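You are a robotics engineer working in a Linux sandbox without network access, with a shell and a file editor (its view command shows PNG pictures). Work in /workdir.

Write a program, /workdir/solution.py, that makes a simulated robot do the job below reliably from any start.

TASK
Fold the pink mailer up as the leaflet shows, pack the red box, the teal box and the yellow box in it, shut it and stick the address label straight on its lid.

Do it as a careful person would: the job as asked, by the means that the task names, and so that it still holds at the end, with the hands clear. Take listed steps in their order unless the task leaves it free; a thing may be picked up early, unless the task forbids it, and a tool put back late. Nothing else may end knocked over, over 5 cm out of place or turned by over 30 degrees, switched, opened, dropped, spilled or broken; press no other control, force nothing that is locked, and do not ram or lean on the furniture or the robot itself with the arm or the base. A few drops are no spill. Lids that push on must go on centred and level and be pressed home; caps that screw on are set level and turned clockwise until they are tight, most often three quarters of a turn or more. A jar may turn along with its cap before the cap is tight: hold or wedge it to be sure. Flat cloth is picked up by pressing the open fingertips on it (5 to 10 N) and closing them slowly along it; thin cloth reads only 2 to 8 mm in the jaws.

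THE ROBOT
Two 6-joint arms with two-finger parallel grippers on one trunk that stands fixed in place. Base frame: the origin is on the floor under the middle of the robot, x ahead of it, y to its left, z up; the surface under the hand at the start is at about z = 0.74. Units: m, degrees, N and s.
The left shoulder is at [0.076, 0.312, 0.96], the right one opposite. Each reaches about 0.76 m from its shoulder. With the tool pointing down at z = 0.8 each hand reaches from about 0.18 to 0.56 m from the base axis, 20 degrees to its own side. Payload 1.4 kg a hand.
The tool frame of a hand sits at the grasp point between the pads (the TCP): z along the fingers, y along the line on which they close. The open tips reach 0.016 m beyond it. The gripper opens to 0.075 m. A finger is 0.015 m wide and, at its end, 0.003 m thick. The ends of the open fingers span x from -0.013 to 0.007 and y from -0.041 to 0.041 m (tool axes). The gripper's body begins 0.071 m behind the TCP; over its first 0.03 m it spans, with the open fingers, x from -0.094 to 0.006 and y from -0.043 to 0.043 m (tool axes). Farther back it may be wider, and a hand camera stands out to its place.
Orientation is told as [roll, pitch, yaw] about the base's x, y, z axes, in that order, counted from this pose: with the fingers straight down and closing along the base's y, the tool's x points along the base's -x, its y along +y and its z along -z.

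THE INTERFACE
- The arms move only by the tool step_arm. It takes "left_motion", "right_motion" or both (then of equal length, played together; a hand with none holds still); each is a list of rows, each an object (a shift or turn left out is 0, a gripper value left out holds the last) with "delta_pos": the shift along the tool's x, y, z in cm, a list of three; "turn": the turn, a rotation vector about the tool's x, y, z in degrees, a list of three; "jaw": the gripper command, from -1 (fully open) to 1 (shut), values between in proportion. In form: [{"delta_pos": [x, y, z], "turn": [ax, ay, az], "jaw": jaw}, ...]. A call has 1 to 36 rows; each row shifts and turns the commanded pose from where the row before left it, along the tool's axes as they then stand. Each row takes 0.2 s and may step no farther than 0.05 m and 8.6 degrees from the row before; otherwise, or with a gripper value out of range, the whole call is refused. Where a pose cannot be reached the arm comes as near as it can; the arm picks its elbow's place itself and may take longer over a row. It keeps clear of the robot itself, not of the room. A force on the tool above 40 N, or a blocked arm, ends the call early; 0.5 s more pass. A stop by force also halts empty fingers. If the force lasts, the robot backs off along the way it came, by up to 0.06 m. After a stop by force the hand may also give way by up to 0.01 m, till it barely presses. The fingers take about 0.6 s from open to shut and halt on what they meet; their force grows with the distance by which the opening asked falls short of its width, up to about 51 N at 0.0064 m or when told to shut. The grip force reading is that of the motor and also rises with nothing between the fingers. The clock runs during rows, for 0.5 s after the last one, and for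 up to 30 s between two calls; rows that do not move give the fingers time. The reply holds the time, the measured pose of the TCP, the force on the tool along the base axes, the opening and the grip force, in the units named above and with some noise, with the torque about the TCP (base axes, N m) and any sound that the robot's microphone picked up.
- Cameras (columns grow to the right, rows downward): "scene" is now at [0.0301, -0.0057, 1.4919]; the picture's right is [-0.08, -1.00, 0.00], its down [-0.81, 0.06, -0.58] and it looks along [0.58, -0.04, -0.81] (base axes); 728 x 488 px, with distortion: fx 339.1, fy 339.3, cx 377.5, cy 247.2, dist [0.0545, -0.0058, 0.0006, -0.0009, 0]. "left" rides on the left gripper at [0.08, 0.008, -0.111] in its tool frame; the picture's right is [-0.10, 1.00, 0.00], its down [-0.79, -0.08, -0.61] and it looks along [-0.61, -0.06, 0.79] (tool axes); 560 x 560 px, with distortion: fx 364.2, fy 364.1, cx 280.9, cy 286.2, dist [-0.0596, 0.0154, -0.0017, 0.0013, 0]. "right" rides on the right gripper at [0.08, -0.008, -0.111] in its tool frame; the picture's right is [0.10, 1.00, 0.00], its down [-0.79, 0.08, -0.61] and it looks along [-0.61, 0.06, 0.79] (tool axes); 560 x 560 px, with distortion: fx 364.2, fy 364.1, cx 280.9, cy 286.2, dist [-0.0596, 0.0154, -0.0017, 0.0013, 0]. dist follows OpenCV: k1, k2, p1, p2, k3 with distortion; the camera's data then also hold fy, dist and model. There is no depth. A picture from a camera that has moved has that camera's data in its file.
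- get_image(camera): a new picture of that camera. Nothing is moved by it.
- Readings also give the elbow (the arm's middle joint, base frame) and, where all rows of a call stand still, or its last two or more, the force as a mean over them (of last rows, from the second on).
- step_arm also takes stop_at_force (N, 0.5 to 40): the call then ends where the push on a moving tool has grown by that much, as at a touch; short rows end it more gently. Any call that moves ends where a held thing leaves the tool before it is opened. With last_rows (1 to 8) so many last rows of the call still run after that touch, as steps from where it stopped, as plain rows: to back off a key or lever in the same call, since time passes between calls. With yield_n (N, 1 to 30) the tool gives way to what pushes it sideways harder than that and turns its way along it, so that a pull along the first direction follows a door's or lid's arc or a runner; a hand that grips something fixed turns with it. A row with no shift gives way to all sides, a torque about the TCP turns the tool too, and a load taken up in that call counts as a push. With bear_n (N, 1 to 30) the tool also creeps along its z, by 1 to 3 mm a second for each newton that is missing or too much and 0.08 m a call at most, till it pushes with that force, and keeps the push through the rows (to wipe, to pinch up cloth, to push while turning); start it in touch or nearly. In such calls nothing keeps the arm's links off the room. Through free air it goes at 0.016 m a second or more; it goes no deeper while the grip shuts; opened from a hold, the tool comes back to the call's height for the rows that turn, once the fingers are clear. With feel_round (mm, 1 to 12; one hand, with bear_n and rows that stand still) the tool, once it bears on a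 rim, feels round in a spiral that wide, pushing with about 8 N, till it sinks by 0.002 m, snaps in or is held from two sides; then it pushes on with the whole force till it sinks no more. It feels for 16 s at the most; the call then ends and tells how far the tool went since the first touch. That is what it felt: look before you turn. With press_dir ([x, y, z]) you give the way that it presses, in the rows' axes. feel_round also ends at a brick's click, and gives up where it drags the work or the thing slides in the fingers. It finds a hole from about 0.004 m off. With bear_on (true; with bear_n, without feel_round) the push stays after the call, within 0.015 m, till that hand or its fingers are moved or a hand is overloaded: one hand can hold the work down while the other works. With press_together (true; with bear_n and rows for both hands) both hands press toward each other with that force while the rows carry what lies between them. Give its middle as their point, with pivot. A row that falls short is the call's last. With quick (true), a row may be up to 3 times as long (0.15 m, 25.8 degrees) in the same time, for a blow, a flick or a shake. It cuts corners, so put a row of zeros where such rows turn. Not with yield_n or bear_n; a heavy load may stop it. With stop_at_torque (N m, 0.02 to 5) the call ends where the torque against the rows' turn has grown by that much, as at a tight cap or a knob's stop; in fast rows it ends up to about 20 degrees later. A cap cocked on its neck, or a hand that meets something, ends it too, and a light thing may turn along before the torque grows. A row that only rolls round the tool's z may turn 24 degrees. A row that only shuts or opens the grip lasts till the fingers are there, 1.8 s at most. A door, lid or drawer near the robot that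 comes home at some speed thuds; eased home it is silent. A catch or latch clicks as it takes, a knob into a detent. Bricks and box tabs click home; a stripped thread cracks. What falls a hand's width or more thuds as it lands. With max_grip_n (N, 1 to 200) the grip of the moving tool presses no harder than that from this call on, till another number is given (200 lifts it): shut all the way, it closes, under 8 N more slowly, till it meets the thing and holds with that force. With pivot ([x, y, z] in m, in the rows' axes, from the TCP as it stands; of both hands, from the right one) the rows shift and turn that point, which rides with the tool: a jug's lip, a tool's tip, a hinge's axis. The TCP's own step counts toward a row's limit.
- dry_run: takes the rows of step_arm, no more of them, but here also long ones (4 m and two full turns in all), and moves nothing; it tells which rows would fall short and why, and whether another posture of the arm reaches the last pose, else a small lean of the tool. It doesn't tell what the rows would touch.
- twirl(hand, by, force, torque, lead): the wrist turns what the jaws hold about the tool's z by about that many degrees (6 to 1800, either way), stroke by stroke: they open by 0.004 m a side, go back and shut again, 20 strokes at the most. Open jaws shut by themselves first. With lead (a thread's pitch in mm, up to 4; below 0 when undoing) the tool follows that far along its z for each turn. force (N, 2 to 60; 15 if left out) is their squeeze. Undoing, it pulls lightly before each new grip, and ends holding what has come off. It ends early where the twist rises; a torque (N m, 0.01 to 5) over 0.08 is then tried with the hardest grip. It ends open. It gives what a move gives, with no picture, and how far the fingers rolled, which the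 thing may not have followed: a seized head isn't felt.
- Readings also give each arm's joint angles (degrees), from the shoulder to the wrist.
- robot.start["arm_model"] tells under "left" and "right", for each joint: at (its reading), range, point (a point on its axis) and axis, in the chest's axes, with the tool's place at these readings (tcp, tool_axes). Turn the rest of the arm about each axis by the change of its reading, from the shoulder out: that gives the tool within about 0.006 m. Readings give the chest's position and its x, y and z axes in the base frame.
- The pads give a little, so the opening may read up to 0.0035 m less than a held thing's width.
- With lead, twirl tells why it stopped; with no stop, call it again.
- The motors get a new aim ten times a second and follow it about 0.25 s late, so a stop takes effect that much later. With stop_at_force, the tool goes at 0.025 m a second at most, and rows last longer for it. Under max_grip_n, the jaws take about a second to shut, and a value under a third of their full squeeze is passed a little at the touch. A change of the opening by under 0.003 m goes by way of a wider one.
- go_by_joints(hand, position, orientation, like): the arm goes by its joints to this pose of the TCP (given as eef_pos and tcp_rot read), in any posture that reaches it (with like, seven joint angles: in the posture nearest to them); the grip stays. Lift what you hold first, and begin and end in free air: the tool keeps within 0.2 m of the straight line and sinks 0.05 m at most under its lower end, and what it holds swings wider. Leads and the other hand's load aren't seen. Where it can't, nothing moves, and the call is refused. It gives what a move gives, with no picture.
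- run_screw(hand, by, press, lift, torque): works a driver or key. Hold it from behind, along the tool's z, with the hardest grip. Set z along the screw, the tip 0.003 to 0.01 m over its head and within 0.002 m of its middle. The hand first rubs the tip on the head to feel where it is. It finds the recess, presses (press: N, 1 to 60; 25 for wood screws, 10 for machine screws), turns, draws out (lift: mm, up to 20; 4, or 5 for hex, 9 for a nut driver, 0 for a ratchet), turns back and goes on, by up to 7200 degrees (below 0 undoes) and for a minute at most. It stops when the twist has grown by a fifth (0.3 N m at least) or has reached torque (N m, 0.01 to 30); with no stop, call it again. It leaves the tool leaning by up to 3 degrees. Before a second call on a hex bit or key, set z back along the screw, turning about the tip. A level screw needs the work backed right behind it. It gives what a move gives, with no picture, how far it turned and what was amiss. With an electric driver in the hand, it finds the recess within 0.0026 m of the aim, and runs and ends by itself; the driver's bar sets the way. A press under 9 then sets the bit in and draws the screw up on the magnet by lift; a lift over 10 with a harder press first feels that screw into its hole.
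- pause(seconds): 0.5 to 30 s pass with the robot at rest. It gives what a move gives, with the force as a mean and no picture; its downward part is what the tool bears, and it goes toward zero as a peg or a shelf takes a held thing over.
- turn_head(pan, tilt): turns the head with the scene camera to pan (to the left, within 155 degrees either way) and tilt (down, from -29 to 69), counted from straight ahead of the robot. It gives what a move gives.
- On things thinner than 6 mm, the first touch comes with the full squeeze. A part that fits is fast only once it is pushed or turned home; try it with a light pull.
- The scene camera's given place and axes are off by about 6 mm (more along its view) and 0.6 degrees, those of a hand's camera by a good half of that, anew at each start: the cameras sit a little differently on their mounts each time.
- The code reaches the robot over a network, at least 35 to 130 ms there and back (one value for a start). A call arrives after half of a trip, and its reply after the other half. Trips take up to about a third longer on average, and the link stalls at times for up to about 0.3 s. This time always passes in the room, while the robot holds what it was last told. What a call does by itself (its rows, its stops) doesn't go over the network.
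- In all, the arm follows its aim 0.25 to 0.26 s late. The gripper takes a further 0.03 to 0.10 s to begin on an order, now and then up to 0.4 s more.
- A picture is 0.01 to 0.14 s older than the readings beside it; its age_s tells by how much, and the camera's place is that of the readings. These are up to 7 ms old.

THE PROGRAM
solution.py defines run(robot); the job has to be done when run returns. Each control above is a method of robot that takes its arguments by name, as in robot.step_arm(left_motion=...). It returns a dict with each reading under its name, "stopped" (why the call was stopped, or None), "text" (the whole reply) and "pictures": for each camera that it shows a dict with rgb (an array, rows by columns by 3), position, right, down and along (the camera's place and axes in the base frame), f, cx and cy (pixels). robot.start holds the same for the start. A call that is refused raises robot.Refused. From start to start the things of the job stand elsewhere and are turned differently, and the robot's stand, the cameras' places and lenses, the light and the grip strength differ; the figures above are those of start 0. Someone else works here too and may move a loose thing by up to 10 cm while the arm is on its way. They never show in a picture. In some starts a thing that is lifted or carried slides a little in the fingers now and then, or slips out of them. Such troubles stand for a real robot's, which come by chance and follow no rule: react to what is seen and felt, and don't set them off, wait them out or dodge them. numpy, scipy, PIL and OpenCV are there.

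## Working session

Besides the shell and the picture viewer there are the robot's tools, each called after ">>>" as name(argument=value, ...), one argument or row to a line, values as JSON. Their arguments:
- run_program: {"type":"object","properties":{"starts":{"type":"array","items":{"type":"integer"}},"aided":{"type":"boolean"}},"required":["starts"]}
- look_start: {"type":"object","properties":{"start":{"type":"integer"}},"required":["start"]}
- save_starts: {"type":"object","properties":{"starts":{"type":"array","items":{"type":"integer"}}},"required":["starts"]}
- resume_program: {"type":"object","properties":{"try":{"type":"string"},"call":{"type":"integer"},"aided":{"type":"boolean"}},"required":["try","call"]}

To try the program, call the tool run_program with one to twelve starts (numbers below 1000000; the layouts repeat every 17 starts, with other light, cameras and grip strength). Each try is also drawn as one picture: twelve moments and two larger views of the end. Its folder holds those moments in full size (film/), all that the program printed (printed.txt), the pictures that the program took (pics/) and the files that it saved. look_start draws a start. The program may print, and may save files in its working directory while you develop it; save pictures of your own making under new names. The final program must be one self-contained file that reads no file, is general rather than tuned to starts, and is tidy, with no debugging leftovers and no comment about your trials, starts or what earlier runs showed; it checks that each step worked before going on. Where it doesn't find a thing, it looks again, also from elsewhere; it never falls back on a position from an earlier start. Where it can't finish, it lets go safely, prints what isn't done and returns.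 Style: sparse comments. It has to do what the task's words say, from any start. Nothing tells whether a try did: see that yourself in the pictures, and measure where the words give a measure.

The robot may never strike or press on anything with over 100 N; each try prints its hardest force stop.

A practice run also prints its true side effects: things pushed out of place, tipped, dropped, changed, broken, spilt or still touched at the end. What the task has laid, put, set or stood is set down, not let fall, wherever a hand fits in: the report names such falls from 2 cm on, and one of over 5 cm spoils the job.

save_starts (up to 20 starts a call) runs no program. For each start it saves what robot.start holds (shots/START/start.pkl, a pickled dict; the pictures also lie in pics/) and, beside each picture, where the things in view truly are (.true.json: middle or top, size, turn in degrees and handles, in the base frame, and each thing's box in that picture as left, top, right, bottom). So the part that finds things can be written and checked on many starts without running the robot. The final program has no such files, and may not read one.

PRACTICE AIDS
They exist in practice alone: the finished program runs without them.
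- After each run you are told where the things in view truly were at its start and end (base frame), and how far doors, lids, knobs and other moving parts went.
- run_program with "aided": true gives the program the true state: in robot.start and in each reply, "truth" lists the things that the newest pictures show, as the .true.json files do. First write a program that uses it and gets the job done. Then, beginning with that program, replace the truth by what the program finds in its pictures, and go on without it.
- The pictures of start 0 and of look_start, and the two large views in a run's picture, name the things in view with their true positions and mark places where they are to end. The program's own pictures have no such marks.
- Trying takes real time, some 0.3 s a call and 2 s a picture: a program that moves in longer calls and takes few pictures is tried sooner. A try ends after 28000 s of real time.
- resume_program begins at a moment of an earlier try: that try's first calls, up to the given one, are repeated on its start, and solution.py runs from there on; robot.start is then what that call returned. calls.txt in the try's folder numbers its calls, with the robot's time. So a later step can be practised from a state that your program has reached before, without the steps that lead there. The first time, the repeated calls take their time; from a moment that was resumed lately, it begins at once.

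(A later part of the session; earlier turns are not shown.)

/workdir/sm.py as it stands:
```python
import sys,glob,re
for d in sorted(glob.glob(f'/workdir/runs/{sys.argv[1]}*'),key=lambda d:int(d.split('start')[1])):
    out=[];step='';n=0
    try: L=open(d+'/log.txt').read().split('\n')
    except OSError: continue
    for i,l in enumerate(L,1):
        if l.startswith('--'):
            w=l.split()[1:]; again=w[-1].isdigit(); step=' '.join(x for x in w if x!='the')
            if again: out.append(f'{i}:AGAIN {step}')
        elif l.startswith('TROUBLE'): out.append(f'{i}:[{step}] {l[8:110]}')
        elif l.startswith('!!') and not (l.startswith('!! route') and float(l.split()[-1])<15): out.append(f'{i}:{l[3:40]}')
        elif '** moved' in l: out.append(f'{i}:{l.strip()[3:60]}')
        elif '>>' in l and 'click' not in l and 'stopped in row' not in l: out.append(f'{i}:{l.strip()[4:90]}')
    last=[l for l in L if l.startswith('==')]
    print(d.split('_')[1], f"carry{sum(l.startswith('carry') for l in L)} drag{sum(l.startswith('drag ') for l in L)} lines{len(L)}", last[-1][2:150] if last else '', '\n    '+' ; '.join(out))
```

>>> run_program(
  starts=[0,1,2,3,4,6,7,10,12,16],
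  aided=true,
)

```text
start 0: the program ran to its end; ended at 568 s after 373 calls; force stops 0; side effects: none; picture: runs/092_start0/film.png
truly, at the start (base frame, m): pink mailer middle [0.481, -0.059, 0.741], turned -115.0 degrees; red box middle [0.594, 0.277, 0.759], turned -89.0 degrees; pink mailer inside top [0.485, -0.061, 0.742], turned -115.0 degrees; teal box middle [0.509, 0.276, 0.76], turned -89.0 degrees; yellow box middle [0.424, 0.275, 0.759], turned -89.0 degrees; address label middle [0.445, -0.393, 0.815], turned -78.0 degrees; pink mailer right front ear middle [0.356, -0.125, 0.741], turned to -0.0 degrees (shut 90.0, open 0.0); pink mailer front wall middle [0.403, -0.022, 0.741], turned to 0.0 degrees (shut 90.0, open 0.0); pink mailer right outer wall middle [0.429, -0.169, 0.741], turned to -0.0 degrees (shut 90.0, open 0.0); pink mailer right wall top middle [0.415, -0.2, 0.741], turned to 0.0 degrees (shut 90.0, open 0.0); pink mailer right inner wall middle [0.401, -0.229, 0.741], turned to 0.0 degrees (shut 90.0, open 0.0); pink mailer right back ear middle [0.51, -0.198, 0.741], turned to 0.0 degrees (shut 90.0, open 0.0); pink mailer left front ear middle [0.452, 0.08, 0.741], turned to -0.0 degrees (shut 90.0, open 0.0); pink mailer back wall middle [0.56, -0.096, 0.741], turned to -0.0 degrees (shut 90.0, open 0.0); pink mailer left outer wall middle [0.533, 0.051, 0.741], turned to -0.0 degrees (shut 90.0, open 0.0); pink mailer left wall top middle [0.548, 0.081, 0.741], turned to 0.0 degrees (shut 90.0, open 0.0)
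truly, at the end (base frame, m): pink mailer middle [0.426, -0.033, 0.741], turned -91.0 degrees; red box middle [0.594, 0.277, 0.759], turned -89.0 degrees; pink mailer inside top [0.43, -0.033, 0.742], turned -91.0 degrees; teal box middle [0.509, 0.276, 0.76], turned -89.0 degrees; yellow box middle [0.424, 0.275, 0.759], turned -89.0 degrees; address label middle [0.445, -0.393, 0.815], turned -78.0 degrees; pink mailer left inner wall middle [0.428, 0.155, 0.755], turned to 0.7 degrees (shut 90.0, open 0.0); purple gift board middle [0.509, 0.276, 0.745], turned -89.0 degrees; label feeder middle [0.487, -0.383, 0.777], turned -78.0 degrees; pink mailer left wall top middle [0.428, 0.122, 0.75], turned to 0.9 degrees (shut 90.0, open 0.0); pink mailer left front ear middle [0.388, 0.056, 0.775], turned to 90.9 degrees (shut 90.0, open 0.0); pink mailer left outer wall middle [0.427, 0.089, 0.745], turned to 7.8 degrees (shut 90.0, open 0.0); pink mailer left back ear middle [0.465, 0.056, 0.775], turned to 88.3 degrees (shut 90.0, open 0.0); pink mailer left lid wing middle [0.529, 0.072, 0.847], turned to 0.3 degrees (shut 90.0, open 0.0); pink mailer right wall top middle [0.424, -0.163, 0.792], turned to 14.3 degrees (shut 90.0, open 0.0); pink mailer right inner wall middle [0.425, -0.142, 0.815], turned to 70.5 degrees (shut 90.0, open 0.0)
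truly, parts that move: pink mailer right front ear turns from 90 (shut) to 0 (open) degrees: -0 at the start, -21.6 to 172 on the way, 90 at the end; pink mailer front wall turns from 90 (shut) to 0 (open) degrees: 0 at the start, 0 to 149.2 on the way, 76.4 at the end; pink mailer right outer wall turns from 90 (shut) to 0 (open) degrees: -0 at the start, -0.1 to 91.4 on the way, 51.5 at the end; pink mailer right wall top turns from 90 (shut) to 0 (open) degrees: 0 at the start, -6.3 to 48.2 on the way, 14.3 at the end; pink mailer right inner wall turns from 90 (shut) to 0 (open) degrees: 0 at the start, 0 to 124.1 on the way, 70.5 at the end; pink mailer right back ear turns from 90 (shut) to 0 (open) degrees: 0 at the start, -61.8 to 172 on the way, 88.3 at the end; pink mailer left front ear turns from 90 (shut) to 0 (open) degrees: -0 at the start, -21.6 to 172 on the way, 90.9 at the end; pink mailer back wall turns from 90 (shut) to 0 (open) degrees: -0 at the start, -0.1 to 164.7 on the way, 73.4 at the end
LEFT ['roll the right wall'] LOW8 RIW70 RWT14

start 1: the program ran to its end; ended at 643 s after 399 calls; force stops 0; side effects: none; picture: runs/092_start1/film.png
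truly, at the start (base frame, m): pink mailer middle [0.379, -0.101, 0.741], turned -126.0 degrees; red box middle [0.489, 0.211, 0.759], turned -87.0 degrees; pink mailer inside top [0.382, -0.103, 0.742], turned -126.0 degrees; teal box middle [0.404, 0.207, 0.76], turned -87.0 degrees; yellow box middle [0.319, 0.203, 0.759], turned -87.0 degrees; address label middle [0.387, -0.503, 0.815], turned -103.0 degrees; pink mailer right outer wall middle [0.306, -0.199, 0.741], turned to -0.0 degrees (shut 90.0, open 0.0); pink mailer right back ear middle [0.38, -0.242, 0.741], turned to 0.0 degrees (shut 90.0, open 0.0); pink mailer right wall top middle [0.286, -0.225, 0.741], turned to 0.0 degrees (shut 90.0, open 0.0); pink mailer back wall middle [0.449, -0.152, 0.741], turned to -0.0 degrees (shut 90.0, open 0.0); pink mailer right inner wall middle [0.267, -0.252, 0.741], turned to 0.0 degrees (shut 90.0, open 0.0); pink mailer right front ear middle [0.243, -0.141, 0.741], turned to -0.0 degrees (shut 90.0, open 0.0); pink mailer front wall middle [0.309, -0.049, 0.741], turned to 0.0 degrees (shut 90.0, open 0.0); purple gift board middle [0.404, 0.207, 0.745], turned -87.0 degrees; pink mailer right lid wing middle [0.456, -0.289, 0.741], turned to 0.0 degrees (shut 90.0, open 0.0); pink mailer left front ear middle [0.377, 0.041, 0.741], turned to -0.0 degrees (shut 90.0, open 0.0)
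truly, at the end (base frame, m): pink mailer middle [0.491, -0.159, 0.741], turned -90.0 degrees; red box middle [0.489, 0.211, 0.759], turned -87.0 degrees; pink mailer inside top [0.495, -0.159, 0.742], turned -90.0 degrees; teal box middle [0.404, 0.207, 0.76], turned -87.0 degrees; yellow box middle [0.319, 0.203, 0.759], turned -87.0 degrees; address label middle [0.387, -0.503, 0.815], turned -103.0 degrees; label feeder middle [0.429, -0.513, 0.777], turned -103.0 degrees; purple gift board middle [0.404, 0.207, 0.745], turned -87.0 degrees; pink mailer right front ear middle [0.437, -0.248, 0.779], turned to 89.7 degrees (shut 90.0, open 0.0); yellow polishing cloth middle [0.54, 0.377, 0.757], its own corners [[0.442, 0.399, 0.741], [0.482, 0.38, 0.742], [0.617, 0.332, 0.741], [0.603, 0.462, 0.741]], 27% lying open; pink mailer right wall top middle [0.492, -0.29, 0.791], turned to 26.4 degrees (shut 90.0, open 0.0); pink mailer right inner wall middle [0.492, -0.267, 0.812], turned to 64.6 degrees (shut 90.0, open 0.0); pink mailer right outer wall middle [0.492, -0.27, 0.765], turned to 50.0 degrees (shut 90.0, open 0.0); pink mailer front wall middle [0.416, -0.159, 0.765], turned to 50.7 degrees (shut 90.0, open 0.0); pink mailer right back ear middle [0.53, -0.249, 0.775], turned to 86.0 degrees (shut 90.0, open 0.0)
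truly, parts that move: pink mailer right outer wall turns from 90 (shut) to 0 (open) degrees: -0 at the start, -0.5 to 92.3 on the way, 50 at the end; pink mailer right back ear turns from 90 (shut) to 0 (open) degrees: 0 at the start, -46.5 to 158.8 on the way, 86 at the end; pink mailer right wall top turns from 90 (shut) to 0 (open) degrees: 0 at the start, 0 to 52.4 on the way, 26.4 at the end; pink mailer back wall turns from 90 (shut) to 0 (open) degrees: -0 at the start, -0.2 to 160.5 on the way, 75.1 at the end; pink mailer right inner wall turns from 90 (shut) to 0 (open) degrees: 0 at the start, 0 to 119.6 on the way, 64.6 at the end; pink mailer right front ear turns from 90 (shut) to 0 (open) degrees: -0 at the start, -0 to 172 on the way, 89.7 at the end; pink mailer front wall turns from 90 (shut) to 0 (open) degrees: 0 at the start, 0 to 101.6 on the way, 50.7 at the end; pink mailer right lid wing turns from 90 (shut) to 0 (open) degrees: 0 at the start, -1.2 to 0.3 on the way, -0.8 at the end
LEFT ['roll the right wall'] FW51 RBE86 RIW65 ROW50 RWT26

start 2: the program ran to its end; ended at 624 s after 384 calls; force stops 0; side effects: none; picture: runs/092_start2/film.png
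truly, at the start (base frame, m): pink mailer middle [0.495, 0.086, 0.741], turned 170.0 degrees; red box middle [0.375, 0.336, 0.759], turned 79.0 degrees; pink mailer inside top [0.495, 0.083, 0.742], turned 170.0 degrees; teal box middle [0.458, 0.32, 0.76], turned 79.0 degrees; yellow box middle [0.541, 0.303, 0.759], turned 79.0 degrees; address label middle [0.432, -0.351, 0.815], turned -75.0 degrees; purple gift board middle [0.458, 0.32, 0.745], turned 79.0 degrees; pink mailer right front ear middle [0.399, 0.191, 0.741], turned to -0.0 degrees (shut 90.0, open 0.0); pink mailer right lid wing middle [0.36, -0.066, 0.741], turned to 0.0 degrees (shut 90.0, open 0.0); pink mailer right back ear middle [0.369, 0.023, 0.741], turned to 0.0 degrees (shut 90.0, open 0.0); pink mailer right inner wall middle [0.31, 0.12, 0.741], turned to 0.0 degrees (shut 90.0, open 0.0); pink mailer right wall top middle [0.343, 0.114, 0.741], turned to 0.0 degrees (shut 90.0, open 0.0); pink mailer right outer wall middle [0.375, 0.108, 0.741], turned to -0.0 degrees (shut 90.0, open 0.0); pink mailer front wall middle [0.511, 0.172, 0.741], turned to 0.0 degrees (shut 90.0, open 0.0); pink mailer lid middle [0.465, -0.084, 0.741], turned to 0.0 degrees (shut 90.0, open 0.0); pink mailer tuck flap middle [0.45, -0.165, 0.741], turned to -0.0 degrees (shut 90.0, open 0.0)
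truly, at the end (base frame, m): pink mailer middle [0.392, -0.014, 0.741], turned -91.0 degrees; red box middle [0.375, 0.336, 0.759], turned 79.0 degrees; pink mailer inside top [0.396, -0.014, 0.742], turned -91.0 degrees; teal box middle [0.458, 0.32, 0.76], turned 79.0 degrees; yellow box middle [0.541, 0.303, 0.759], turned 79.0 degrees; address label middle [0.432, -0.351, 0.815], turned -75.0 degrees; pink mailer left inner wall middle [0.394, 0.174, 0.754], turned to -0.0 degrees (shut 90.0, open 0.0); purple gift board middle [0.458, 0.32, 0.745], turned 79.0 degrees; pink mailer left wall top middle [0.394, 0.141, 0.749], turned to 0.5 degrees (shut 90.0, open 0.0); pink mailer left front ear middle [0.351, 0.075, 0.777], turned to 90.2 degrees (shut 90.0, open 0.0); pink mailer left outer wall middle [0.393, 0.108, 0.745], turned to 7.4 degrees (shut 90.0, open 0.0); label feeder middle [0.474, -0.34, 0.777], turned -75.0 degrees; pink mailer left lid wing middle [0.489, 0.091, 0.851], turned to 0.3 degrees (shut 90.0, open 0.0); pink mailer left back ear middle [0.432, 0.075, 0.776], turned to 87.9 degrees (shut 90.0, open 0.0); pink mailer front wall middle [0.326, -0.013, 0.77], turned to 72.2 degrees (shut 90.0, open 0.0); pink mailer right wall top middle [0.39, -0.146, 0.79], turned to 23.6 degrees (shut 90.0, open 0.0)
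truly, parts that move: pink mailer right front ear turns from 90 (shut) to 0 (open) degrees: -0 at the start, -5.3 to 172 on the way, 90.4 at the end; pink mailer right lid wing turns from 90 (shut) to 0 (open) degrees: 0 at the start, -13.7 to 1.4 on the way, 0.6 at the end; pink mailer right back ear turns from 90 (shut) to 0 (open) degrees: 0 at the start, -46.3 to 172 on the way, 86.1 at the end; pink mailer right inner wall turns from 90 (shut) to 0 (open) degrees: 0 at the start, 0 to 113.6 on the way, 63.6 at the end; pink mailer right wall top turns from 90 (shut) to 0 (open) degrees: 0 at the start, -0.1 to 46.1 on the way, 23.6 at the end; pink mailer right outer wall turns from 90 (shut) to 0 (open) degrees: -0 at the start, -0.1 to 90.7 on the way, 49.1 at the end; pink mailer front wall turns from 90 (shut) to 0 (open) degrees: 0 at the start, 0 to 141.3 on the way, 72.2 at the end; pink mailer lid turns from 90 (shut) to 0 (open) degrees: 0 at the start, -28.6 to 12.4 on the way, -11.1 at the end
LEFT ['roll the right wall'] FW72 LOW7 RWT24

start 3: the program ran to its end; ended at 470 s after 288 calls; force stops 0; side effects: none; picture: runs/092_start3/film.png
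truly, at the start (base frame, m): pink mailer middle [0.494, -0.256, 0.741], turned 24.0 degrees; red box middle [0.354, 0.074, 0.759], turned 111.0 degrees; pink mailer inside top [0.493, -0.252, 0.742], turned 24.0 degrees; teal box middle [0.433, 0.105, 0.76], turned 111.0 degrees; yellow box middle [0.512, 0.136, 0.759], turned 111.0 degrees; address label middle [0.422, -0.557, 0.815], turned -69.0 degrees; pink mailer left inner wall middle [0.322, -0.332, 0.741], turned to 0.0 degrees (shut 90.0, open 0.0); pink mailer left wall top middle [0.352, -0.319, 0.741], turned to 0.0 degrees (shut 90.0, open 0.0); pink mailer left outer wall middle [0.383, -0.305, 0.741], turned to -0.0 degrees (shut 90.0, open 0.0); pink mailer left back ear middle [0.356, -0.224, 0.741], turned to 0.0 degrees (shut 90.0, open 0.0); pink mailer left front ear middle [0.425, -0.38, 0.741], turned to -0.0 degrees (shut 90.0, open 0.0); pink mailer left lid wing middle [0.327, -0.139, 0.741], turned to 0.0 degrees (shut 90.0, open 0.0); pink mailer back wall middle [0.459, -0.176, 0.741], turned to -0.0 degrees (shut 90.0, open 0.0); pink mailer tuck flap middle [0.391, -0.022, 0.741], turned to -0.0 degrees (shut 90.0, open 0.0); pink mailer front wall middle [0.529, -0.335, 0.741], turned to 0.0 degrees (shut 90.0, open 0.0); purple gift board middle [0.433, 0.105, 0.745], turned 111.0 degrees
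truly, at the end (base frame, m): pink mailer middle [0.465, -0.233, 0.741], turned -151.0 degrees; red box middle [0.354, 0.074, 0.759], turned 111.0 degrees; pink mailer inside top [0.467, -0.236, 0.742], turned -151.0 degrees; teal box middle [0.433, 0.105, 0.76], turned 111.0 degrees; yellow box middle [0.512, 0.136, 0.759], turned 111.0 degrees; address label middle [0.422, -0.557, 0.815], turned -69.0 degrees; pink mailer right lid wing middle [0.422, -0.372, 0.849], turned to -1.1 degrees (shut 90.0, open 0.0); pink mailer right inner wall middle [0.301, -0.325, 0.742], turned to 0.2 degrees (shut 90.0, open 0.0); pink mailer right back ear middle [0.401, -0.348, 0.768], turned to -14.7 degrees (shut 90.0, open 0.0); pink mailer right wall top middle [0.33, -0.309, 0.741], turned to 0.7 degrees (shut 90.0, open 0.0); label feeder middle [0.462, -0.542, 0.777], turned -69.0 degrees; pink mailer right outer wall middle [0.359, -0.293, 0.741], turned to 0.4 degrees (shut 90.0, open 0.0); pink mailer right front ear middle [0.33, -0.224, 0.764], turned to 0.4 degrees (shut 90.0, open 0.0); pink mailer tuck flap middle [0.534, -0.356, 0.919], turned to 2.6 degrees (shut 90.0, open 0.0); pink mailer lid middle [0.514, -0.319, 0.848], turned to -18.2 degrees (shut 90.0, open 0.0); purple gift board middle [0.433, 0.105, 0.745], turned 111.0 degrees
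truly, parts that move: pink mailer left inner wall turns from 90 (shut) to 0 (open) degrees: 0 at the start, -0.2 to 0 on the way, -0.2 at the end; pink mailer left wall top turns from 90 (shut) to 0 (open) degrees: 0 at the start, 0 to 1.3 on the way, 0.2 at the end; pink mailer left outer wall turns from 90 (shut) to 0 (open) degrees: -0 at the start, -0.1 to 2.1 on the way, 0 at the end; pink mailer left back ear turns from 90 (shut) to 0 (open) degrees: 0 at the start, -40.4 to 2 on the way, -15.6 at the end; pink mailer left front ear turns from 90 (shut) to 0 (open) degrees: -0 at the start, -0.4 to 0.2 on the way, -0.4 at the end; pink mailer left lid wing turns from 90 (shut) to 0 (open) degrees: 0 at the start, 0 to 1.4 on the way, 1 at the end; pink mailer back wall turns from 90 (shut) to 0 (open) degrees: -0 at the start, -0.1 to 158.2 on the way, 76.5 at the end; pink mailer tuck flap turns from 90 (shut) to 0 (open) degrees: -0 at the start, -8.3 to 50.8 on the way, 2.6 at the end
LEFT ['crease the front wall'] LID-18 RBE-15 TF3

start 4: the program ran to its end; ended at 584 s after 335 calls; force stops 0; side effects: none; picture: runs/092_start4/film.png
truly, at the start (base frame, m): pink mailer middle [0.356, -0.003, 0.741], turned -76.0 degrees; red box middle [0.379, 0.272, 0.76], turned 87.0 degrees; pink mailer inside top [0.36, -0.002, 0.742], turned -76.0 degrees; teal box middle [0.463, 0.267, 0.761], turned 87.0 degrees; yellow box middle [0.548, 0.262, 0.76], turned 87.0 degrees; address label middle [0.398, -0.38, 0.815], turned -82.0 degrees; pink mailer front wall middle [0.272, -0.023, 0.741], turned to -0.0 degrees (shut 90.0, open 0.0); pink mailer right front ear middle [0.301, -0.133, 0.741], turned to -0.0 degrees (shut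 90.0, open 0.0); pink mailer right outer wall middle [0.386, -0.121, 0.741], turned to 0.0 degrees (shut 90.0, open 0.0); pink mailer right wall top middle [0.394, -0.154, 0.741], turned to -0.0 degrees (shut 90.0, open 0.0); pink mailer left front ear middle [0.246, 0.087, 0.741], turned to -0.0 degrees (shut 90.0, open 0.0); pink mailer right inner wall middle [0.401, -0.185, 0.741], turned to -0.0 degrees (shut 90.0, open 0.0); pink mailer left outer wall middle [0.327, 0.116, 0.741], turned to 0.1 degrees (shut 90.0, open 0.0); pink mailer back wall middle [0.441, 0.018, 0.741], turned to 0.1 degrees (shut 90.0, open 0.0); pink mailer right back ear middle [0.466, -0.092, 0.741], turned to 0.0 degrees (shut 90.0, open 0.0); pink mailer left wall top middle [0.319, 0.148, 0.741], turned to -0.1 degrees (shut 90.0, open 0.0)
truly, at the end (base frame, m): pink mailer middle [0.424, -0.055, 0.741], turned -92.0 degrees; red box middle [0.38, 0.259, 0.759], turned 90.0 degrees; pink mailer inside top [0.428, -0.055, 0.742], turned -92.0 degrees; teal box middle [0.465, 0.259, 0.76], turned 90.0 degrees; yellow box middle [0.55, 0.259, 0.759], turned 90.0 degrees; address label middle [0.398, -0.38, 0.815], turned -82.0 degrees; label feeder middle [0.44, -0.374, 0.777], turned -82.0 degrees; purple gift board middle [0.465, 0.259, 0.745], turned 90.0 degrees; pink mailer left inner wall middle [0.431, 0.133, 0.742], turned to 0.2 degrees (shut 90.0, open 0.0); pink mailer left front ear middle [0.373, 0.035, 0.779], turned to 90.2 degrees (shut 90.0, open 0.0); pink mailer left wall top middle [0.43, 0.1, 0.741], turned to 0.1 degrees (shut 90.0, open 0.0); pink mailer right inner wall middle [0.418, -0.243, 0.741], turned to 0.2 degrees (shut 90.0, open 0.0); pink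 mailer left outer wall middle [0.429, 0.067, 0.741], turned to 0.3 degrees (shut 90.0, open 0.0); yellow polishing cloth middle [0.54, 0.477, 0.757], its own corners [[0.442, 0.499, 0.741], [0.482, 0.48, 0.742], [0.617, 0.432, 0.741], [0.603, 0.562, 0.741]], 27% lying open; pink mailer left lid wing middle [0.517, 0.048, 0.853], turned to 0.2 degrees (shut 90.0, open 0.0); pink mailer right wall top middle [0.419, -0.21, 0.741], turned to 0.0 degrees (shut 90.0, open 0.0)
truly, parts that move: pink mailer front wall turns from 90 (shut) to 0 (open) degrees: -0 at the start, -0 to 91.8 on the way, 51.7 at the end; pink mailer right front ear turns from 90 (shut) to 0 (open) degrees: -0 at the start, -0 to 172 on the way, 97 at the end; pink mailer right outer wall turns from 90 (shut) to 0 (open) degrees: 0 at the start, -0.3 to 0.9 on the way, 0.1 at the end; pink mailer right wall top turns from 90 (shut) to 0 (open) degrees: -0 at the start, -0.3 to 0.3 on the way, 0 at the end; pink mailer left front ear turns from 90 (shut) to 0 (open) degrees: -0 at the start, -0 to 172 on the way, 90.2 at the end; pink mailer right inner wall turns from 90 (shut) to 0 (open) degrees: -0 at the start, -0 to 0.4 on the way, 0.2 at the end; pink mailer left outer wall turns from 90 (shut) to 0 (open) degrees: 0.1 at the start, -0.4 to 0.8 on the way, 0.3 at the end; pink mailer back wall turns from 90 (shut) to 0 (open) degrees: 0.1 at the start, -0.1 to 164.4 on the way, 82.9 at the end
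LEFT ['fold the right ears in']

start 6: the program ran to its end; ended at 605 s after 383 calls; force stops 1, the hardest at 40 N; side effects: none; picture: runs/092_start6/film.png
truly, at the start (base frame, m): pink mailer middle [0.328, -0.182, 0.741], turned -99.0 degrees; red box middle [0.485, 0.149, 0.759], turned 88.0 degrees; pink mailer inside top [0.332, -0.182, 0.742], turned -99.0 degrees; teal box middle [0.57, 0.146, 0.76], turned 88.0 degrees; yellow box middle [0.655, 0.144, 0.759], turned 88.0 degrees; address label middle [0.383, -0.497, 0.815], turned -77.0 degrees; pink mailer right outer wall middle [0.309, -0.302, 0.741], turned to -0.0 degrees (shut 90.0, open 0.0); pink mailer right back ear middle [0.395, -0.307, 0.741], turned to 0.0 degrees (shut 90.0, open 0.0); pink mailer right wall top middle [0.304, -0.335, 0.741], turned to 0.0 degrees (shut 90.0, open 0.0); pink mailer back wall middle [0.414, -0.195, 0.741], turned to -0.0 degrees (shut 90.0, open 0.0); pink mailer right inner wall middle [0.299, -0.368, 0.741], turned to 0.0 degrees (shut 90.0, open 0.0); pink mailer right front ear middle [0.226, -0.28, 0.741], turned to -0.0 degrees (shut 90.0, open 0.0); pink mailer front wall middle [0.242, -0.168, 0.741], turned to 0.0 degrees (shut 90.0, open 0.0); pink mailer right lid wing middle [0.483, -0.313, 0.741], turned to 0.0 degrees (shut 90.0, open 0.0); pink mailer lid middle [0.499, -0.209, 0.741], turned to -0.0 degrees (shut 90.0, open 0.0); yellow polishing cloth middle [0.54, 0.377, 0.757], its own corners [[0.442, 0.399, 0.741], [0.482, 0.38, 0.742], [0.617, 0.332, 0.741], [0.603, 0.462, 0.741]], 27% lying open
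truly, at the end (base frame, m): pink mailer middle [0.432, -0.177, 0.741], turned -107.0 degrees; red box middle [0.485, 0.149, 0.759], turned 88.0 degrees; pink mailer inside top [0.436, -0.178, 0.742], turned -107.0 degrees; teal box middle [0.57, 0.146, 0.76], turned 88.0 degrees; yellow box middle [0.655, 0.144, 0.759], turned 88.0 degrees; address label middle [0.383, -0.497, 0.815], turned -77.0 degrees; label feeder middle [0.425, -0.488, 0.777], turned -77.0 degrees; pink mailer right wall top middle [0.395, -0.301, 0.792], turned to 13.9 degrees (shut 90.0, open 0.0); pink mailer right inner wall middle [0.401, -0.283, 0.817], turned to 65.4 degrees (shut 90.0, open 0.0); pink mailer right front ear middle [0.355, -0.248, 0.779], turned to 86.2 degrees (shut 90.0, open 0.0); pink mailer right outer wall middle [0.401, -0.282, 0.766], turned to 52.1 degrees (shut 90.0, open 0.0); pink mailer right lid wing middle [0.483, -0.302, 0.854], turned to 0.9 degrees (shut 90.0, open 0.0); pink mailer right back ear middle [0.439, -0.273, 0.772], turned to 85.6 degrees (shut 90.0, open 0.0); yellow polishing cloth middle [0.54, 0.377, 0.757], its own corners [[0.442, 0.399, 0.741], [0.482, 0.38, 0.742], [0.617, 0.332, 0.741], [0.603, 0.462, 0.741]], 27% lying open; pink mailer front wall middle [0.361, -0.155, 0.766], turned to 53.8 degrees (shut 90.0, open 0.0); pink mailer lid middle [0.513, -0.201, 0.852], turned to -21.3 degrees (shut 90.0, open 0.0)
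truly, parts that move: pink mailer right outer wall turns from 90 (shut) to 0 (open) degrees: -0 at the start, -1 to 94.1 on the way, 52.1 at the end; pink mailer right back ear turns from 90 (shut) to 0 (open) degrees: 0 at the start, -31.8 to 167.8 on the way, 85.6 at the end; pink mailer right wall top turns from 90 (shut) to 0 (open) degrees: 0 at the start, -5.4 to 51.6 on the way, 13.9 at the end; pink mailer back wall turns from 90 (shut) to 0 (open) degrees: -0 at the start, -0.2 to 162.6 on the way, 85.7 at the end; pink mailer right inner wall turns from 90 (shut) to 0 (open) degrees: 0 at the start, -0.1 to 122.2 on the way, 65.4 at the end; pink mailer right front ear turns from 90 (shut) to 0 (open) degrees: -0 at the start, -0.1 to 172 on the way, 86.2 at the end; pink mailer front wall turns from 90 (shut) to 0 (open) degrees: 0 at the start, 0 to 93.9 on the way, 53.8 at the end; pink mailer right lid wing turns from 90 (shut) to 0 (open) degrees: 0 at the start, 0 to 1.3 on the way, 0.9 at the end
LEFT ['roll the right wall'] FW54 LID-21 RBE86 RFE86 RIW65 ROW52 RWT14

start 7: the program ran to its end; ended at 768 s after 476 calls; force stops 1, the hardest at 40 N; side effects: none; picture: runs/092_start7/film.png
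truly, at the start (base frame, m): pink mailer middle [0.344, -0.25, 0.741], turned -111.0 degrees; red box middle [0.529, 0.121, 0.759], turned -91.0 degrees; pink mailer inside top [0.348, -0.251, 0.742], turned -111.0 degrees; teal box middle [0.444, 0.123, 0.76], turned -91.0 degrees; yellow box middle [0.359, 0.125, 0.759], turned -91.0 degrees; address label middle [0.365, -0.507, 0.815], turned -122.0 degrees; pink mailer right outer wall middle [0.3, -0.364, 0.741], turned to -0.0 degrees (shut 90.0, open 0.0); pink mailer back wall middle [0.425, -0.281, 0.741], turned to -0.0 degrees (shut 90.0, open 0.0); pink mailer front wall middle [0.263, -0.219, 0.741], turned to 0.0 degrees (shut 90.0, open 0.0); pink mailer right back ear middle [0.383, -0.386, 0.741], turned to 0.0 degrees (shut 90.0, open 0.0); pink mailer right front ear middle [0.223, -0.325, 0.741], turned to -0.0 degrees (shut 90.0, open 0.0); pink mailer right wall top middle [0.288, -0.395, 0.741], turned to 0.0 degrees (shut 90.0, open 0.0); pink mailer right inner wall middle [0.276, -0.425, 0.741], turned to 0.0 degrees (shut 90.0, open 0.0); pink mailer left outer wall middle [0.388, -0.136, 0.741], turned to -0.0 degrees (shut 90.0, open 0.0); pink mailer left back ear middle [0.464, -0.175, 0.741], turned to 0.0 degrees (shut 90.0, open 0.0); pink mailer lid middle [0.505, -0.312, 0.741], turned to -0.0 degrees (shut 90.0, open 0.0)
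truly, at the end (base frame, m): pink mailer middle [0.507, -0.2, 0.741], turned -83.0 degrees; red box middle [0.528, 0.13, 0.759], turned -89.0 degrees; pink mailer inside top [0.511, -0.2, 0.742], turned -83.0 degrees; teal box middle [0.444, 0.129, 0.76], turned -89.0 degrees; yellow box middle [0.359, 0.128, 0.759], turned -89.0 degrees; address label middle [0.365, -0.507, 0.815], turned -122.0 degrees; label feeder middle [0.402, -0.529, 0.777], turned -122.0 degrees; purple gift board middle [0.444, 0.13, 0.745], turned -89.0 degrees; pink mailer right front ear middle [0.464, -0.296, 0.779], turned to 87.4 degrees (shut 90.0, open 0.0); yellow polishing cloth middle [0.54, 0.327, 0.757], its own corners [[0.442, 0.349, 0.741], [0.482, 0.33, 0.742], [0.617, 0.282, 0.741], [0.603, 0.412, 0.741]], 27% lying open; pink mailer right wall top middle [0.523, -0.329, 0.791], turned to 56.9 degrees (shut 90.0, open 0.0); pink mailer right inner wall middle [0.519, -0.302, 0.809], turned to 42.4 degrees (shut 90.0, open 0.0); pink mailer front wall middle [0.433, -0.209, 0.765], turned to 52.5 degrees (shut 90.0, open 0.0); pink mailer right outer wall middle [0.52, -0.31, 0.765], turned to 50.5 degrees (shut 90.0, open 0.0); pink mailer right lid wing middle [0.589, -0.297, 0.858], turned to 0.2 degrees (shut 90.0, open 0.0)
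truly, parts that move: pink mailer right outer wall turns from 90 (shut) to 0 (open) degrees: -0 at the start, -0.6 to 90.6 on the way, 50.5 at the end; pink mailer back wall turns from 90 (shut) to 0 (open) degrees: -0 at the start, -0.2 to 160.8 on the way, 82 at the end; pink mailer front wall turns from 90 (shut) to 0 (open) degrees: 0 at the start, 0 to 90.9 on the way, 52.5 at the end; pink mailer right back ear turns from 90 (shut) to 0 (open) degrees: 0 at the start, -46.9 to 172 on the way, 89.2 at the end; pink mailer right front ear turns from 90 (shut) to 0 (open) degrees: -0 at the start, -0 to 172 on the way, 87.4 at the end; pink mailer right wall top turns from 90 (shut) to 0 (open) degrees: 0 at the start, -0.2 to 103.2 on the way, 56.9 at the end; pink mailer right inner wall turns from 90 (shut) to 0 (open) degrees: 0 at the start, 0 to 91.6 on the way, 42.4 at the end; pink mailer left outer wall turns from 90 (shut) to 0 (open) degrees: -0 at the start, -0.2 to 19.1 on the way, 7.4 at the end
LEFT ['roll the right wall'] FW52 RIW42 ROW50 RWT57

start 10: the program ran to its end; ended at 658 s after 423 calls; force stops 2, the hardest at 40 N; side effects: gift board was pushed out of place; picture: runs/092_start10/film.png
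truly, at the start (base frame, m): pink mailer middle [0.449, 0.056, 0.741], turned -52.0 degrees; red box middle [0.506, 0.323, 0.761], turned -109.0 degrees; pink mailer inside top [0.452, 0.059, 0.742], turned -52.0 degrees; teal box middle [0.425, 0.351, 0.761], turned -109.0 degrees; yellow box middle [0.345, 0.378, 0.76], turned -109.0 degrees; address label middle [0.462, -0.295, 0.815], turned -72.0 degrees; pink mailer left inner wall middle [0.333, 0.204, 0.741], turned to -0.0 degrees (shut 90.0, open 0.0); pink mailer front wall middle [0.381, 0.003, 0.741], turned to 0.0 degrees (shut 90.0, open 0.0); pink mailer left wall top middle [0.353, 0.178, 0.741], turned to -0.0 degrees (shut 90.0, open 0.0); pink mailer left front ear middle [0.312, 0.092, 0.741], turned to 0.0 degrees (shut 90.0, open 0.0); pink mailer left outer wall middle [0.374, 0.152, 0.741], turned to -0.0 degrees (shut 90.0, open 0.0); pink mailer left back ear middle [0.446, 0.198, 0.741], turned to -0.0 degrees (shut 90.0, open 0.0); pink mailer right front ear middle [0.452, -0.085, 0.741], turned to 0.0 degrees (shut 90.0, open 0.0); purple gift board middle [0.425, 0.351, 0.746], turned -109.0 degrees; pink mailer left lid wing middle [0.52, 0.247, 0.741], turned to -0.1 degrees (shut 90.0, open 0.0); pink mailer right outer wall middle [0.525, -0.039, 0.741], turned to 0.0 degrees (shut 90.0, open 0.0)
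truly, at the end (base frame, m): pink mailer middle [0.375, -0.168, 0.741], turned -93.0 degrees; red box middle [0.383, 0.231, 0.759], turned -148.0 degrees; pink mailer inside top [0.379, -0.168, 0.742], turned -93.0 degrees; teal box middle [0.338, 0.302, 0.76], turned -147.0 degrees; yellow box middle [0.292, 0.372, 0.759], turned -147.0 degrees; address label middle [0.462, -0.296, 0.815], turned -72.0 degrees; purple gift board middle [0.339, 0.301, 0.745], turned -147.0 degrees; pink mailer right front ear middle [0.304, -0.278, 0.769], turned to -9.0 degrees (shut 90.0, open 0.0); pink mailer right inner wall middle [0.366, -0.356, 0.742], turned to 0.5 degrees (shut 90.0, open 0.0); pink mailer right lid wing middle [0.439, -0.277, 0.858], turned to -1.7 degrees (shut 90.0, open 0.0); pink mailer right wall top middle [0.367, -0.323, 0.741], turned to 0.5 degrees (shut 90.0, open 0.0); pink mailer right outer wall middle [0.369, -0.29, 0.741], turned to -0.0 degrees (shut 90.0, open 0.0); pink mailer right back ear middle [0.43, -0.284, 0.77], turned to -9.4 degrees (shut 90.0, open 0.0); pink mailer front wall middle [0.313, -0.165, 0.771], turned to 79.5 degrees (shut 90.0, open 0.0); pink mailer tuck flap middle [0.462, -0.172, 0.937], turned to -2.1 degrees (shut 90.0, open 0.0); pink mailer lid middle [0.443, -0.171, 0.857], turned to -11.1 degrees (shut 90.0, open 0.0)
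truly, parts that move: pink mailer left inner wall turns from 90 (shut) to 0 (open) degrees: -0 at the start, -0 to 0.4 on the way, 0.1 at the end; pink mailer front wall turns from 90 (shut) to 0 (open) degrees: 0 at the start, 0 to 151.9 on the way, 79.5 at the end; pink mailer left wall top turns from 90 (shut) to 0 (open) degrees: -0 at the start, -0 to 0.5 on the way, 0.1 at the end; pink mailer left front ear turns from 90 (shut) to 0 (open) degrees: 0 at the start, -31.1 to 172 on the way, 90.1 at the end; pink mailer left outer wall turns from 90 (shut) to 0 (open) degrees: -0 at the start, -0.2 to 2 on the way, 0.1 at the end; pink mailer left back ear turns from 90 (shut) to 0 (open) degrees: -0 at the start, -45.2 to 172 on the way, 88.4 at the end; pink mailer right front ear turns from 90 (shut) to 0 (open) degrees: 0 at the start, -31.1 to 2.8 on the way, -9 at the end; pink mailer left lid wing turns from 90 (shut) to 0 (open) degrees: -0.1 at the start, -10.4 to 0.1 on the way, -5.4 at the end
LEFT ['fold the right ears in'] FW80 LID-11 RBE-9 RFE-9 RLW-2 TF-2

start 12: the program ran to its end; ended at 651 s after 431 calls; force stops 0; side effects: none; picture: runs/092_start12/film.png
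truly, at the start (base frame, m): pink mailer middle [0.298, -0.154, 0.741], turned -75.0 degrees; red box middle [0.44, 0.131, 0.759], turned -105.0 degrees; pink mailer inside top [0.301, -0.153, 0.742], turned -75.0 degrees; teal box middle [0.358, 0.154, 0.76], turned -105.0 degrees; yellow box middle [0.276, 0.177, 0.759], turned -105.0 degrees; address label middle [0.309, -0.462, 0.815], turned -119.0 degrees; pink mailer right outer wall middle [0.33, -0.272, 0.741], turned to -0.0 degrees (shut 90.0, open 0.0); pink mailer left inner wall middle [0.247, 0.027, 0.741], turned to 0.0 degrees (shut 90.0, open 0.0); pink mailer left wall top middle [0.256, -0.005, 0.741], turned to 0.0 degrees (shut 90.0, open 0.0); pink mailer right wall top middle [0.339, -0.304, 0.741], turned to 0.0 degrees (shut 90.0, open 0.0); pink mailer right front ear middle [0.245, -0.286, 0.741], turned to -0.0 degrees (shut 90.0, open 0.0); pink mailer right back ear middle [0.41, -0.241, 0.741], turned to 0.0 degrees (shut 90.0, open 0.0); pink mailer left outer wall middle [0.265, -0.037, 0.741], turned to -0.0 degrees (shut 90.0, open 0.0); pink mailer right inner wall middle [0.348, -0.336, 0.741], turned to 0.0 degrees (shut 90.0, open 0.0); pink mailer left back ear middle [0.35, -0.022, 0.741], turned to 0.0 degrees (shut 90.0, open 0.0); pink mailer front wall middle [0.214, -0.177, 0.741], turned to 0.0 degrees (shut 90.0, open 0.0)
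truly, at the end (base frame, m): pink mailer middle [0.388, -0.071, 0.741], turned 151.0 degrees; red box middle [0.44, 0.131, 0.759], turned -105.0 degrees; pink mailer inside top [0.386, -0.074, 0.742], turned 151.0 degrees; teal box middle [0.358, 0.154, 0.76], turned -105.0 degrees; yellow box middle [0.276, 0.177, 0.759], turned -105.0 degrees; address label middle [0.309, -0.462, 0.815], turned -119.0 degrees; label feeder middle [0.347, -0.483, 0.777], turned -119.0 degrees; pink mailer tuck flap middle [0.264, -0.294, 0.741], turned to 0.3 degrees (shut 90.0, open 0.0); purple gift board middle [0.358, 0.154, 0.745], turned -105.0 degrees; yellow polishing cloth middle [0.49, 0.377, 0.757], its own corners [[0.392, 0.399, 0.741], [0.432, 0.38, 0.742], [0.567, 0.332, 0.741], [0.553, 0.462, 0.741]], 27% lying open; pink mailer lid middle [0.304, -0.222, 0.741], turned to 0.0 degrees (shut 90.0, open 0.0); pink mailer left lid wing middle [0.396, -0.274, 0.741], turned to 0.8 degrees (shut 90.0, open 0.0); pink mailer right front ear middle [0.325, 0.048, 0.765], turned to 0.2 degrees (shut 90.0, open 0.0); pink mailer right lid wing middle [0.211, -0.171, 0.742], turned to 1.2 degrees (shut 90.0, open 0.0); pink mailer right inner wall middle [0.224, 0.021, 0.741], turned to -0.0 degrees (shut 90.0, open 0.0); pink mailer right wall top middle [0.253, 0.005, 0.741], turned to 0.1 degrees (shut 90.0, open 0.0)
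truly, parts that move: pink mailer right outer wall turns from 90 (shut) to 0 (open) degrees: -0 at the start, -0 to 2 on the way, 0.2 at the end; pink mailer left inner wall turns from 90 (shut) to 0 (open) degrees: 0 at the start, 0 to 0.3 on the way, -0 at the end; pink mailer left wall top turns from 90 (shut) to 0 (open) degrees: 0 at the start, -0.3 to 0 on the way, -0 at the end; pink mailer right wall top turns from 90 (shut) to 0 (open) degrees: 0 at the start, 0 to 1.1 on the way, 0.1 at the end; pink mailer right front ear turns from 90 (shut) to 0 (open) degrees: -0 at the start, -0 to 0.3 on the way, 0.2 at the end; pink mailer right back ear turns from 90 (shut) to 0 (open) degrees: 0 at the start, 0 to 2 on the way, 1.2 at the end; pink mailer left outer wall turns from 90 (shut) to 0 (open) degrees: -0 at the start, -0.4 to 0.8 on the way, 0 at the end; pink mailer right inner wall turns from 90 (shut) to 0 (open) degrees: 0 at the start, -0.1 to 0.1 on the way, -0 at the end
LEFT ['fold the back wall']

start 16: the program ran to its end; ended at 579 s after 370 calls; force stops 1, the hardest at 47 N; side effects: none; picture: runs/092_start16/film.png
truly, at the start (base frame, m): pink mailer middle [0.419, -0.205, 0.741], turned 12.0 degrees; red box middle [0.402, 0.182, 0.759], turned 94.0 degrees; pink mailer inside top [0.418, -0.201, 0.742], turned 12.0 degrees; teal box middle [0.487, 0.187, 0.76], turned 94.0 degrees; yellow box middle [0.572, 0.193, 0.759], turned 94.0 degrees; address label middle [0.387, -0.444, 0.815], turned -104.0 degrees; pink mailer left outer wall middle [0.3, -0.231, 0.741], turned to -0.0 degrees (shut 90.0, open 0.0); pink mailer left wall top middle [0.267, -0.238, 0.741], turned to 0.0 degrees (shut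 90.0, open 0.0); pink mailer left back ear middle [0.29, -0.145, 0.741], turned to 0.0 degrees (shut 90.0, open 0.0); pink mailer left front ear middle [0.326, -0.312, 0.741], turned to -0.0 degrees (shut 90.0, open 0.0); pink mailer left inner wall middle [0.235, -0.245, 0.741], turned to 0.0 degrees (shut 90.0, open 0.0); pink mailer back wall middle [0.4, -0.12, 0.741], turned to -0.0 degrees (shut 90.0, open 0.0); pink mailer front wall middle [0.437, -0.29, 0.741], turned to 0.0 degrees (shut 90.0, open 0.0); pink mailer tuck flap middle [0.365, 0.045, 0.741], turned to -0.0 degrees (shut 90.0, open 0.0); pink mailer left lid wing middle [0.279, -0.057, 0.741], turned to 0.0 degrees (shut 90.0, open 0.0); pink mailer lid middle [0.382, -0.036, 0.741], turned to 0.0 degrees (shut 90.0, open 0.0)
truly, at the end (base frame, m): pink mailer middle [0.368, -0.112, 0.741], turned -93.0 degrees; red box middle [0.402, 0.182, 0.759], turned 94.0 degrees; pink mailer inside top [0.372, -0.112, 0.742], turned -93.0 degrees; teal box middle [0.487, 0.187, 0.76], turned 94.0 degrees; yellow box middle [0.572, 0.193, 0.759], turned 94.0 degrees; address label middle [0.387, -0.444, 0.815], turned -104.0 degrees; label feeder middle [0.428, -0.455, 0.777], turned -104.0 degrees; pink mailer right wall top middle [0.361, -0.242, 0.792], turned to 25.8 degrees (shut 90.0, open 0.0); pink mailer right inner wall middle [0.362, -0.215, 0.808], turned to 74.9 degrees (shut 90.0, open 0.0); yellow polishing cloth middle [0.49, 0.377, 0.757], its own corners [[0.392, 0.399, 0.741], [0.432, 0.38, 0.742], [0.567, 0.332, 0.741], [0.553, 0.462, 0.741]], 27% lying open; pink mailer right front ear middle [0.325, -0.198, 0.775], turned to 90.0 degrees (shut 90.0, open 0.0); pink mailer right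 outer wall middle [0.362, -0.222, 0.765], turned to 51.6 degrees (shut 90.0, open 0.0); pink mailer right lid wing middle [0.452, -0.222, 0.853], turned to -0.9 degrees (shut 90.0, open 0.0); pink mailer left inner wall middle [0.378, 0.075, 0.754], turned to 1.0 degrees (shut 90.0, open 0.0); purple gift board middle [0.487, 0.187, 0.745], turned 94.0 degrees; pink mailer right back ear middle [0.399, -0.203, 0.774], turned to 88.3 degrees (shut 90.0, open 0.0)
truly, parts that move: pink mailer left outer wall turns from 90 (shut) to 0 (open) degrees: -0 at the start, -0.2 to 19.1 on the way, 7.2 at the end; pink mailer left wall top turns from 90 (shut) to 0 (open) degrees: 0 at the start, -0.1 to 2.2 on the way, 1.1 at the end; pink mailer left back ear turns from 90 (shut) to 0 (open) degrees: 0 at the start, -45.3 to 172 on the way, 87.8 at the end; pink mailer left front ear turns from 90 (shut) to 0 (open) degrees: -0 at the start, -21.9 to 172 on the way, 89 at the end; pink mailer left inner wall turns from 90 (shut) to 0 (open) degrees: 0 at the start, -0.1 to 1.5 on the way, 1 at the end; pink mailer back wall turns from 90 (shut) to 0 (open) degrees: -0 at the start, -0.2 to 160.2 on the way, 79 at the end; pink mailer front wall turns from 90 (shut) to 0 (open) degrees: 0 at the start, 0 to 148.9 on the way, 76.7 at the end; pink mailer tuck flap turns from 90 (shut) to 0 (open) degrees: -0 at the start, -9.6 to 45.6 on the way, 0.8 at the end
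LEFT ['roll the right wall'] RIW75 ROW52 RWT26
```

```bash
cd /workdir; python sm.py 092 | cut -c1-1100
```

```text
start0 carry5 drag1 lines280  roll the right wall (not yet): call 373 t 567.6 view 80 M426,-33,-1 LOW8 RIW70 RWT14  
    159:route right 25 2 [1 16] 3.65 3.65 65. ; 198:AGAIN roll right wall 1 ; 225:AGAIN roll right wall 2 ; 252:AGAIN roll right wall 3 ; 279:[roll right wall 3] hopeless given up M426,-33,-1 LOW8 RIW70 RWT14
start1 carry10 drag1 lines301  roll the right wall (not yet): call 399 t 642.9 view 97 M491,-159,0 FW51 RBE86 RIW65 ROW50 RWT26  
    56:room right 0 None ; 150:[fold right ears in] the fingers missed the card M476,-137,-7 BW82 FW38 LID-16 RBE-26 ; 153:AGAIN fold right ears in 1 ; 159:[fold right ears in 1] the fingers missed the card M554,-177,-31/1 BW75 FW39 RBE-25 ; 162:AGAIN fold right ears in 2 ; 194:[roll right wall] the fingers missed the card M493,-164,-17/1 BW74 FW40 LBE87 LID-17 RBE73 ; 199:AGAIN roll right wall 1 ; 236:AGAIN roll right wall 2 ; 262:AGAIN roll right wall 3 ; 300:[roll right wall 3] hopeless given up M491,-159,0 FW51 RBE86 RIW65 ROW50 RWT26
start2 carry5 drag2 lines267  roll the right wall (not yet): call 384 t 623.8 view 90 M392,-14,-1 FW72 LOW7 RWT24  
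    87:room left -6 gone ; 93:AGAIN fold back wall 1 ; 149:route right 22 1 [1 17] 9.44 9.44 61. ; 220:AGAIN roll right wall 1 ; 227:[roll right wall 1] the mailer has moved M370,3,4/1 LOW7 RBE86 RIW63 ROW49 RWT24 ; 230:AGAIN roll right wall 2 ; 256:AGAIN roll right wall 3 ; 263:[roll right wall 3] the mailer has moved M385,-13,1/1 LOW8 RBE86 RIW64 ROW50 RWT24 ; 266:[roll right wall 3] hopeless given up M392,-14,-1 FW72 LOW7 RWT24
start3 carry5 drag3 lines222  crease the front wall (not yet): call 288 t 470.2 view 69 M465,-233,-61 LID-18 RBE-15 TF3  
    125:room right -1 None ; 140:route right 9 1 [1 18] 3.25 3.25 55.1 ; 146:'left hand out of reach, approached as far as the arm can: row 1 (row 1: the arm would ; 147:[crease front wall] a pose was out of reach M431,-180,-68 BW78 FW75 LBE-19 ; 148:'left hand out of reach, approached as far as the arm can: row 4 (row 4: the arm would ; 149:'left hand out of reach, approached as far as the arm can: row 2 (row 2: the arm would ; 150:route right 13 1 [0 13] 2.27 2.27 28. ; 155:AGAIN crease front wall 1 ; 163:'left hand out of reach, approached as far as the arm can: row 1 (row 1: the arm would ; 165:'left hand out of reach, approached as far as the arm can: row 1 (row 1: the arm would ; 166:[crease front wall 1] a pose was out of reach M441,-198,-64 BW79 FW56 LBE-15 ; 167:'left hand out of reach, approached as far as the arm can: row 4 (row 4: the arm would ; 171:AGAIN crease front wall 2 ; 182:route right 8 1 [1 18] 2.35 2.35 56.5 ; 187:'left hand out of reach, approached as far as the arm can: row 2 (row 2: the arm would ; 189:'left hand out of reach, approached as far as the arm ca
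start4 carry9 drag2 lines236  fold the right ears in (not yet): call 335 t 583.4 view 88 M424,-55,-2   
    15:moved red box [1 -13 0] ; 16:moved teal box [2 -8 0] ; 18:moved purple gift board [2 -8 0] ; 102:route right 18 1 [0 16] 9.57 9.57 56. ; 162:[fold right ears in] the mailer cannot be seen M424,-67,3 BW83 FW50 LID-20 ; 163:room left 0 None ; 166:AGAIN fold right ears in 1 ; 171:[fold right ears in 1] the mailer cannot be seen M424,-67,3 BW83 FW50 LID-20 ; 174:AGAIN fold right ears in 2 ; 199:room right -4 None ; 210:AGAIN fold right ears in 3 ; 226:room right -8 None ; 235:[fold right ears in 3] hopeless given up M424,-55,-2 
start6 carry9 drag2 lines278  roll the right wall (not yet): call 383 t 604.4 view 95 M432,-177,-17 FW54 LID-21 RBE86 RFE86 RIW65 ROW52 RWT14  
    4:room left 1 None ; 187:route right 24 1 [1 16] 3.34 3.34 63. ; 203:[roll right wall] the fingers missed the card M427,-168,-3 BW69 FW40 LID-21 RBE86 ; 207:AGAIN roll right wall 1 ; 212:[roll right wall 1] the mailer cannot be seen M427,-167,-3 BW69 FW41 LFE87 LID-21 RBE86 ; 215:AGAIN roll right wall 2 ; 241:AGAIN roll right wall 3 ; 273:[roll right wall 3] stopped in row 1 (right hand): the force on the tool passed its limit at 40 N (the readings are from a ; 277:[roll right wall 3] hopeless given up M432,-177,-17 FW54 LID-21 RBE86 RFE86 RIW65 ROW52 RWT14
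start7 carry14 drag3 lines386  roll the right wall (not yet): call 476 t 767.7 view 109 M507,-200,7 FW52 RIW42 ROW50 RWT57  
    21:[raise front wall] stopped in row 10 (right hand): the force on the tool passed its limit at 40 N (the readings are from  ; 24:AGAIN raise front wall 1 ; 66:[fold back wall] the fingers missed the card M417,-187,44 FW42 ; 69:AGAIN fold back wall 1 ; 74:moved red box [-1 9 0] ; 75:moved teal box [0 6 0] ; 82:moved purple gift board [0 7 0] ; 84:room right -1 led ; 217:[fold right ears in] the fingers missed the card M452,-210,-15/3 BW81 FW30 LID-5 ; 221:AGAIN fold right ears in 1 ; 227:[fold right ears in 1] the mailer has moved M436,-200,-15 BW80 FW40 LID-5 TF2 ; 230:AGAIN fold right ears in 2 ; 236:[fold right ears in 2] the mailer has moved M436,-200,-15 BW80 FW40 LID-5 ; 239:AGAIN fold right ears in 3 ; 277:route right 24 3 [0 18] 7.45 7.45 55. ; 320:AGAIN roll right wall 1 ; 359:AGAIN roll right wall 2 ; 385:[roll right wall 2] hopeless given up M507,-200,7 FW52 RIW42 ROW50 RWT57
start10 carry16 drag0 lines375  fold the right ears in (not yet): call 423 t 658.0 view 98 M375,-168,-3 FW80 LID-11 RBE-9 RFE-9 RLW-2 TF-2  
    47:moved red box [3 5 0] ; 48:moved teal box [3 3 0] ; 51:moved red box [-47 -55 0] ; 52:moved teal box [-35 -32 0] ; 53:moved yellow box [-22 -7 -1] ; 55:moved red box [-75 -48 0] ; 56:moved teal box [-52 -25 0] ; 57:moved yellow box [-28 -3 0] ; 61:moved purple gift board [-84 -54 0] ; 82:moved red box [-4 6 -2] ; 83:moved teal box [-3 5 -1] ; 84:moved yellow box [-3 4 0] ; 98:moved purple gift board [-2 4 -1] ; 103:AGAIN fold back wall 1 ; 148:room right -3 gone ; 297:[fold right ears in] the mailer could not be brought within reach M372,-153,-21 LID-11 RBE-9 RFE-9 RLW-2 TF-2 ; 300:AGAIN fold right ears in 1 ; 319:[fold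 right ears in 1] the hand met something M371,-172,-2/1 BW88 LLW-5 LID-10 RBE-9 RLW-2 ; 324:AGAIN fold right ears in 2 ; 339:room right -2 None ; 344:[fold right ears in 2] the hand met something M374,-167,-2/1 BW90 LLW-5 LID-12 RBE-9 RLW-2 ; 348:AGAIN fold right ears in 3 ; 368:[fold right ears in 3] stopped in row 3 (right hand): the force on the tool passed its limit at 40 N (the readings are from a ; 369:room right 1 None ; 374:[fold right ears in 3] hopeles
start12 carry28 drag4 lines368  fold the back wall (not yet): call 431 t 651.0 view 102 M388,-71,-119   
    136:[fold back wall] the mailer could not be brought within reach M387,-82,-120  ; 139:AGAIN fold back wall 1 ; 210:[fold back wall 1] the mailer could not be brought within reach M397,-71,-119  ; 213:AGAIN fold back wall 2 ; 288:[fold back wall 2] the mailer could not be brought within reach M395,-69,-119  ; 291:AGAIN fold back wall 3 ; 364:[fold back wall 3] the mailer could not be brought within reach M388,-71,-119  ; 367:[fold back wall 3] hopeless given up M388,-71,-119 
start16 carry5 drag0 lines267  roll the right wall (not yet): call 370 t 578.5 view 75 M368,-112,-3 RIW75 ROW52 RWT26  
    149:room right -3 None ; 189:AGAIN roll right wall 1 ; 209:[roll right wall 1] stopped in row 2 (right hand): the force on the tool passed its limit at 47 N (the readings are from a ; 212:AGAIN roll right wall 2 ; 238:AGAIN roll right wall 3 ; 266:[roll right wall 3] hopeless given up M368,-112,-3 RIW75 ROW52 RWT26
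```

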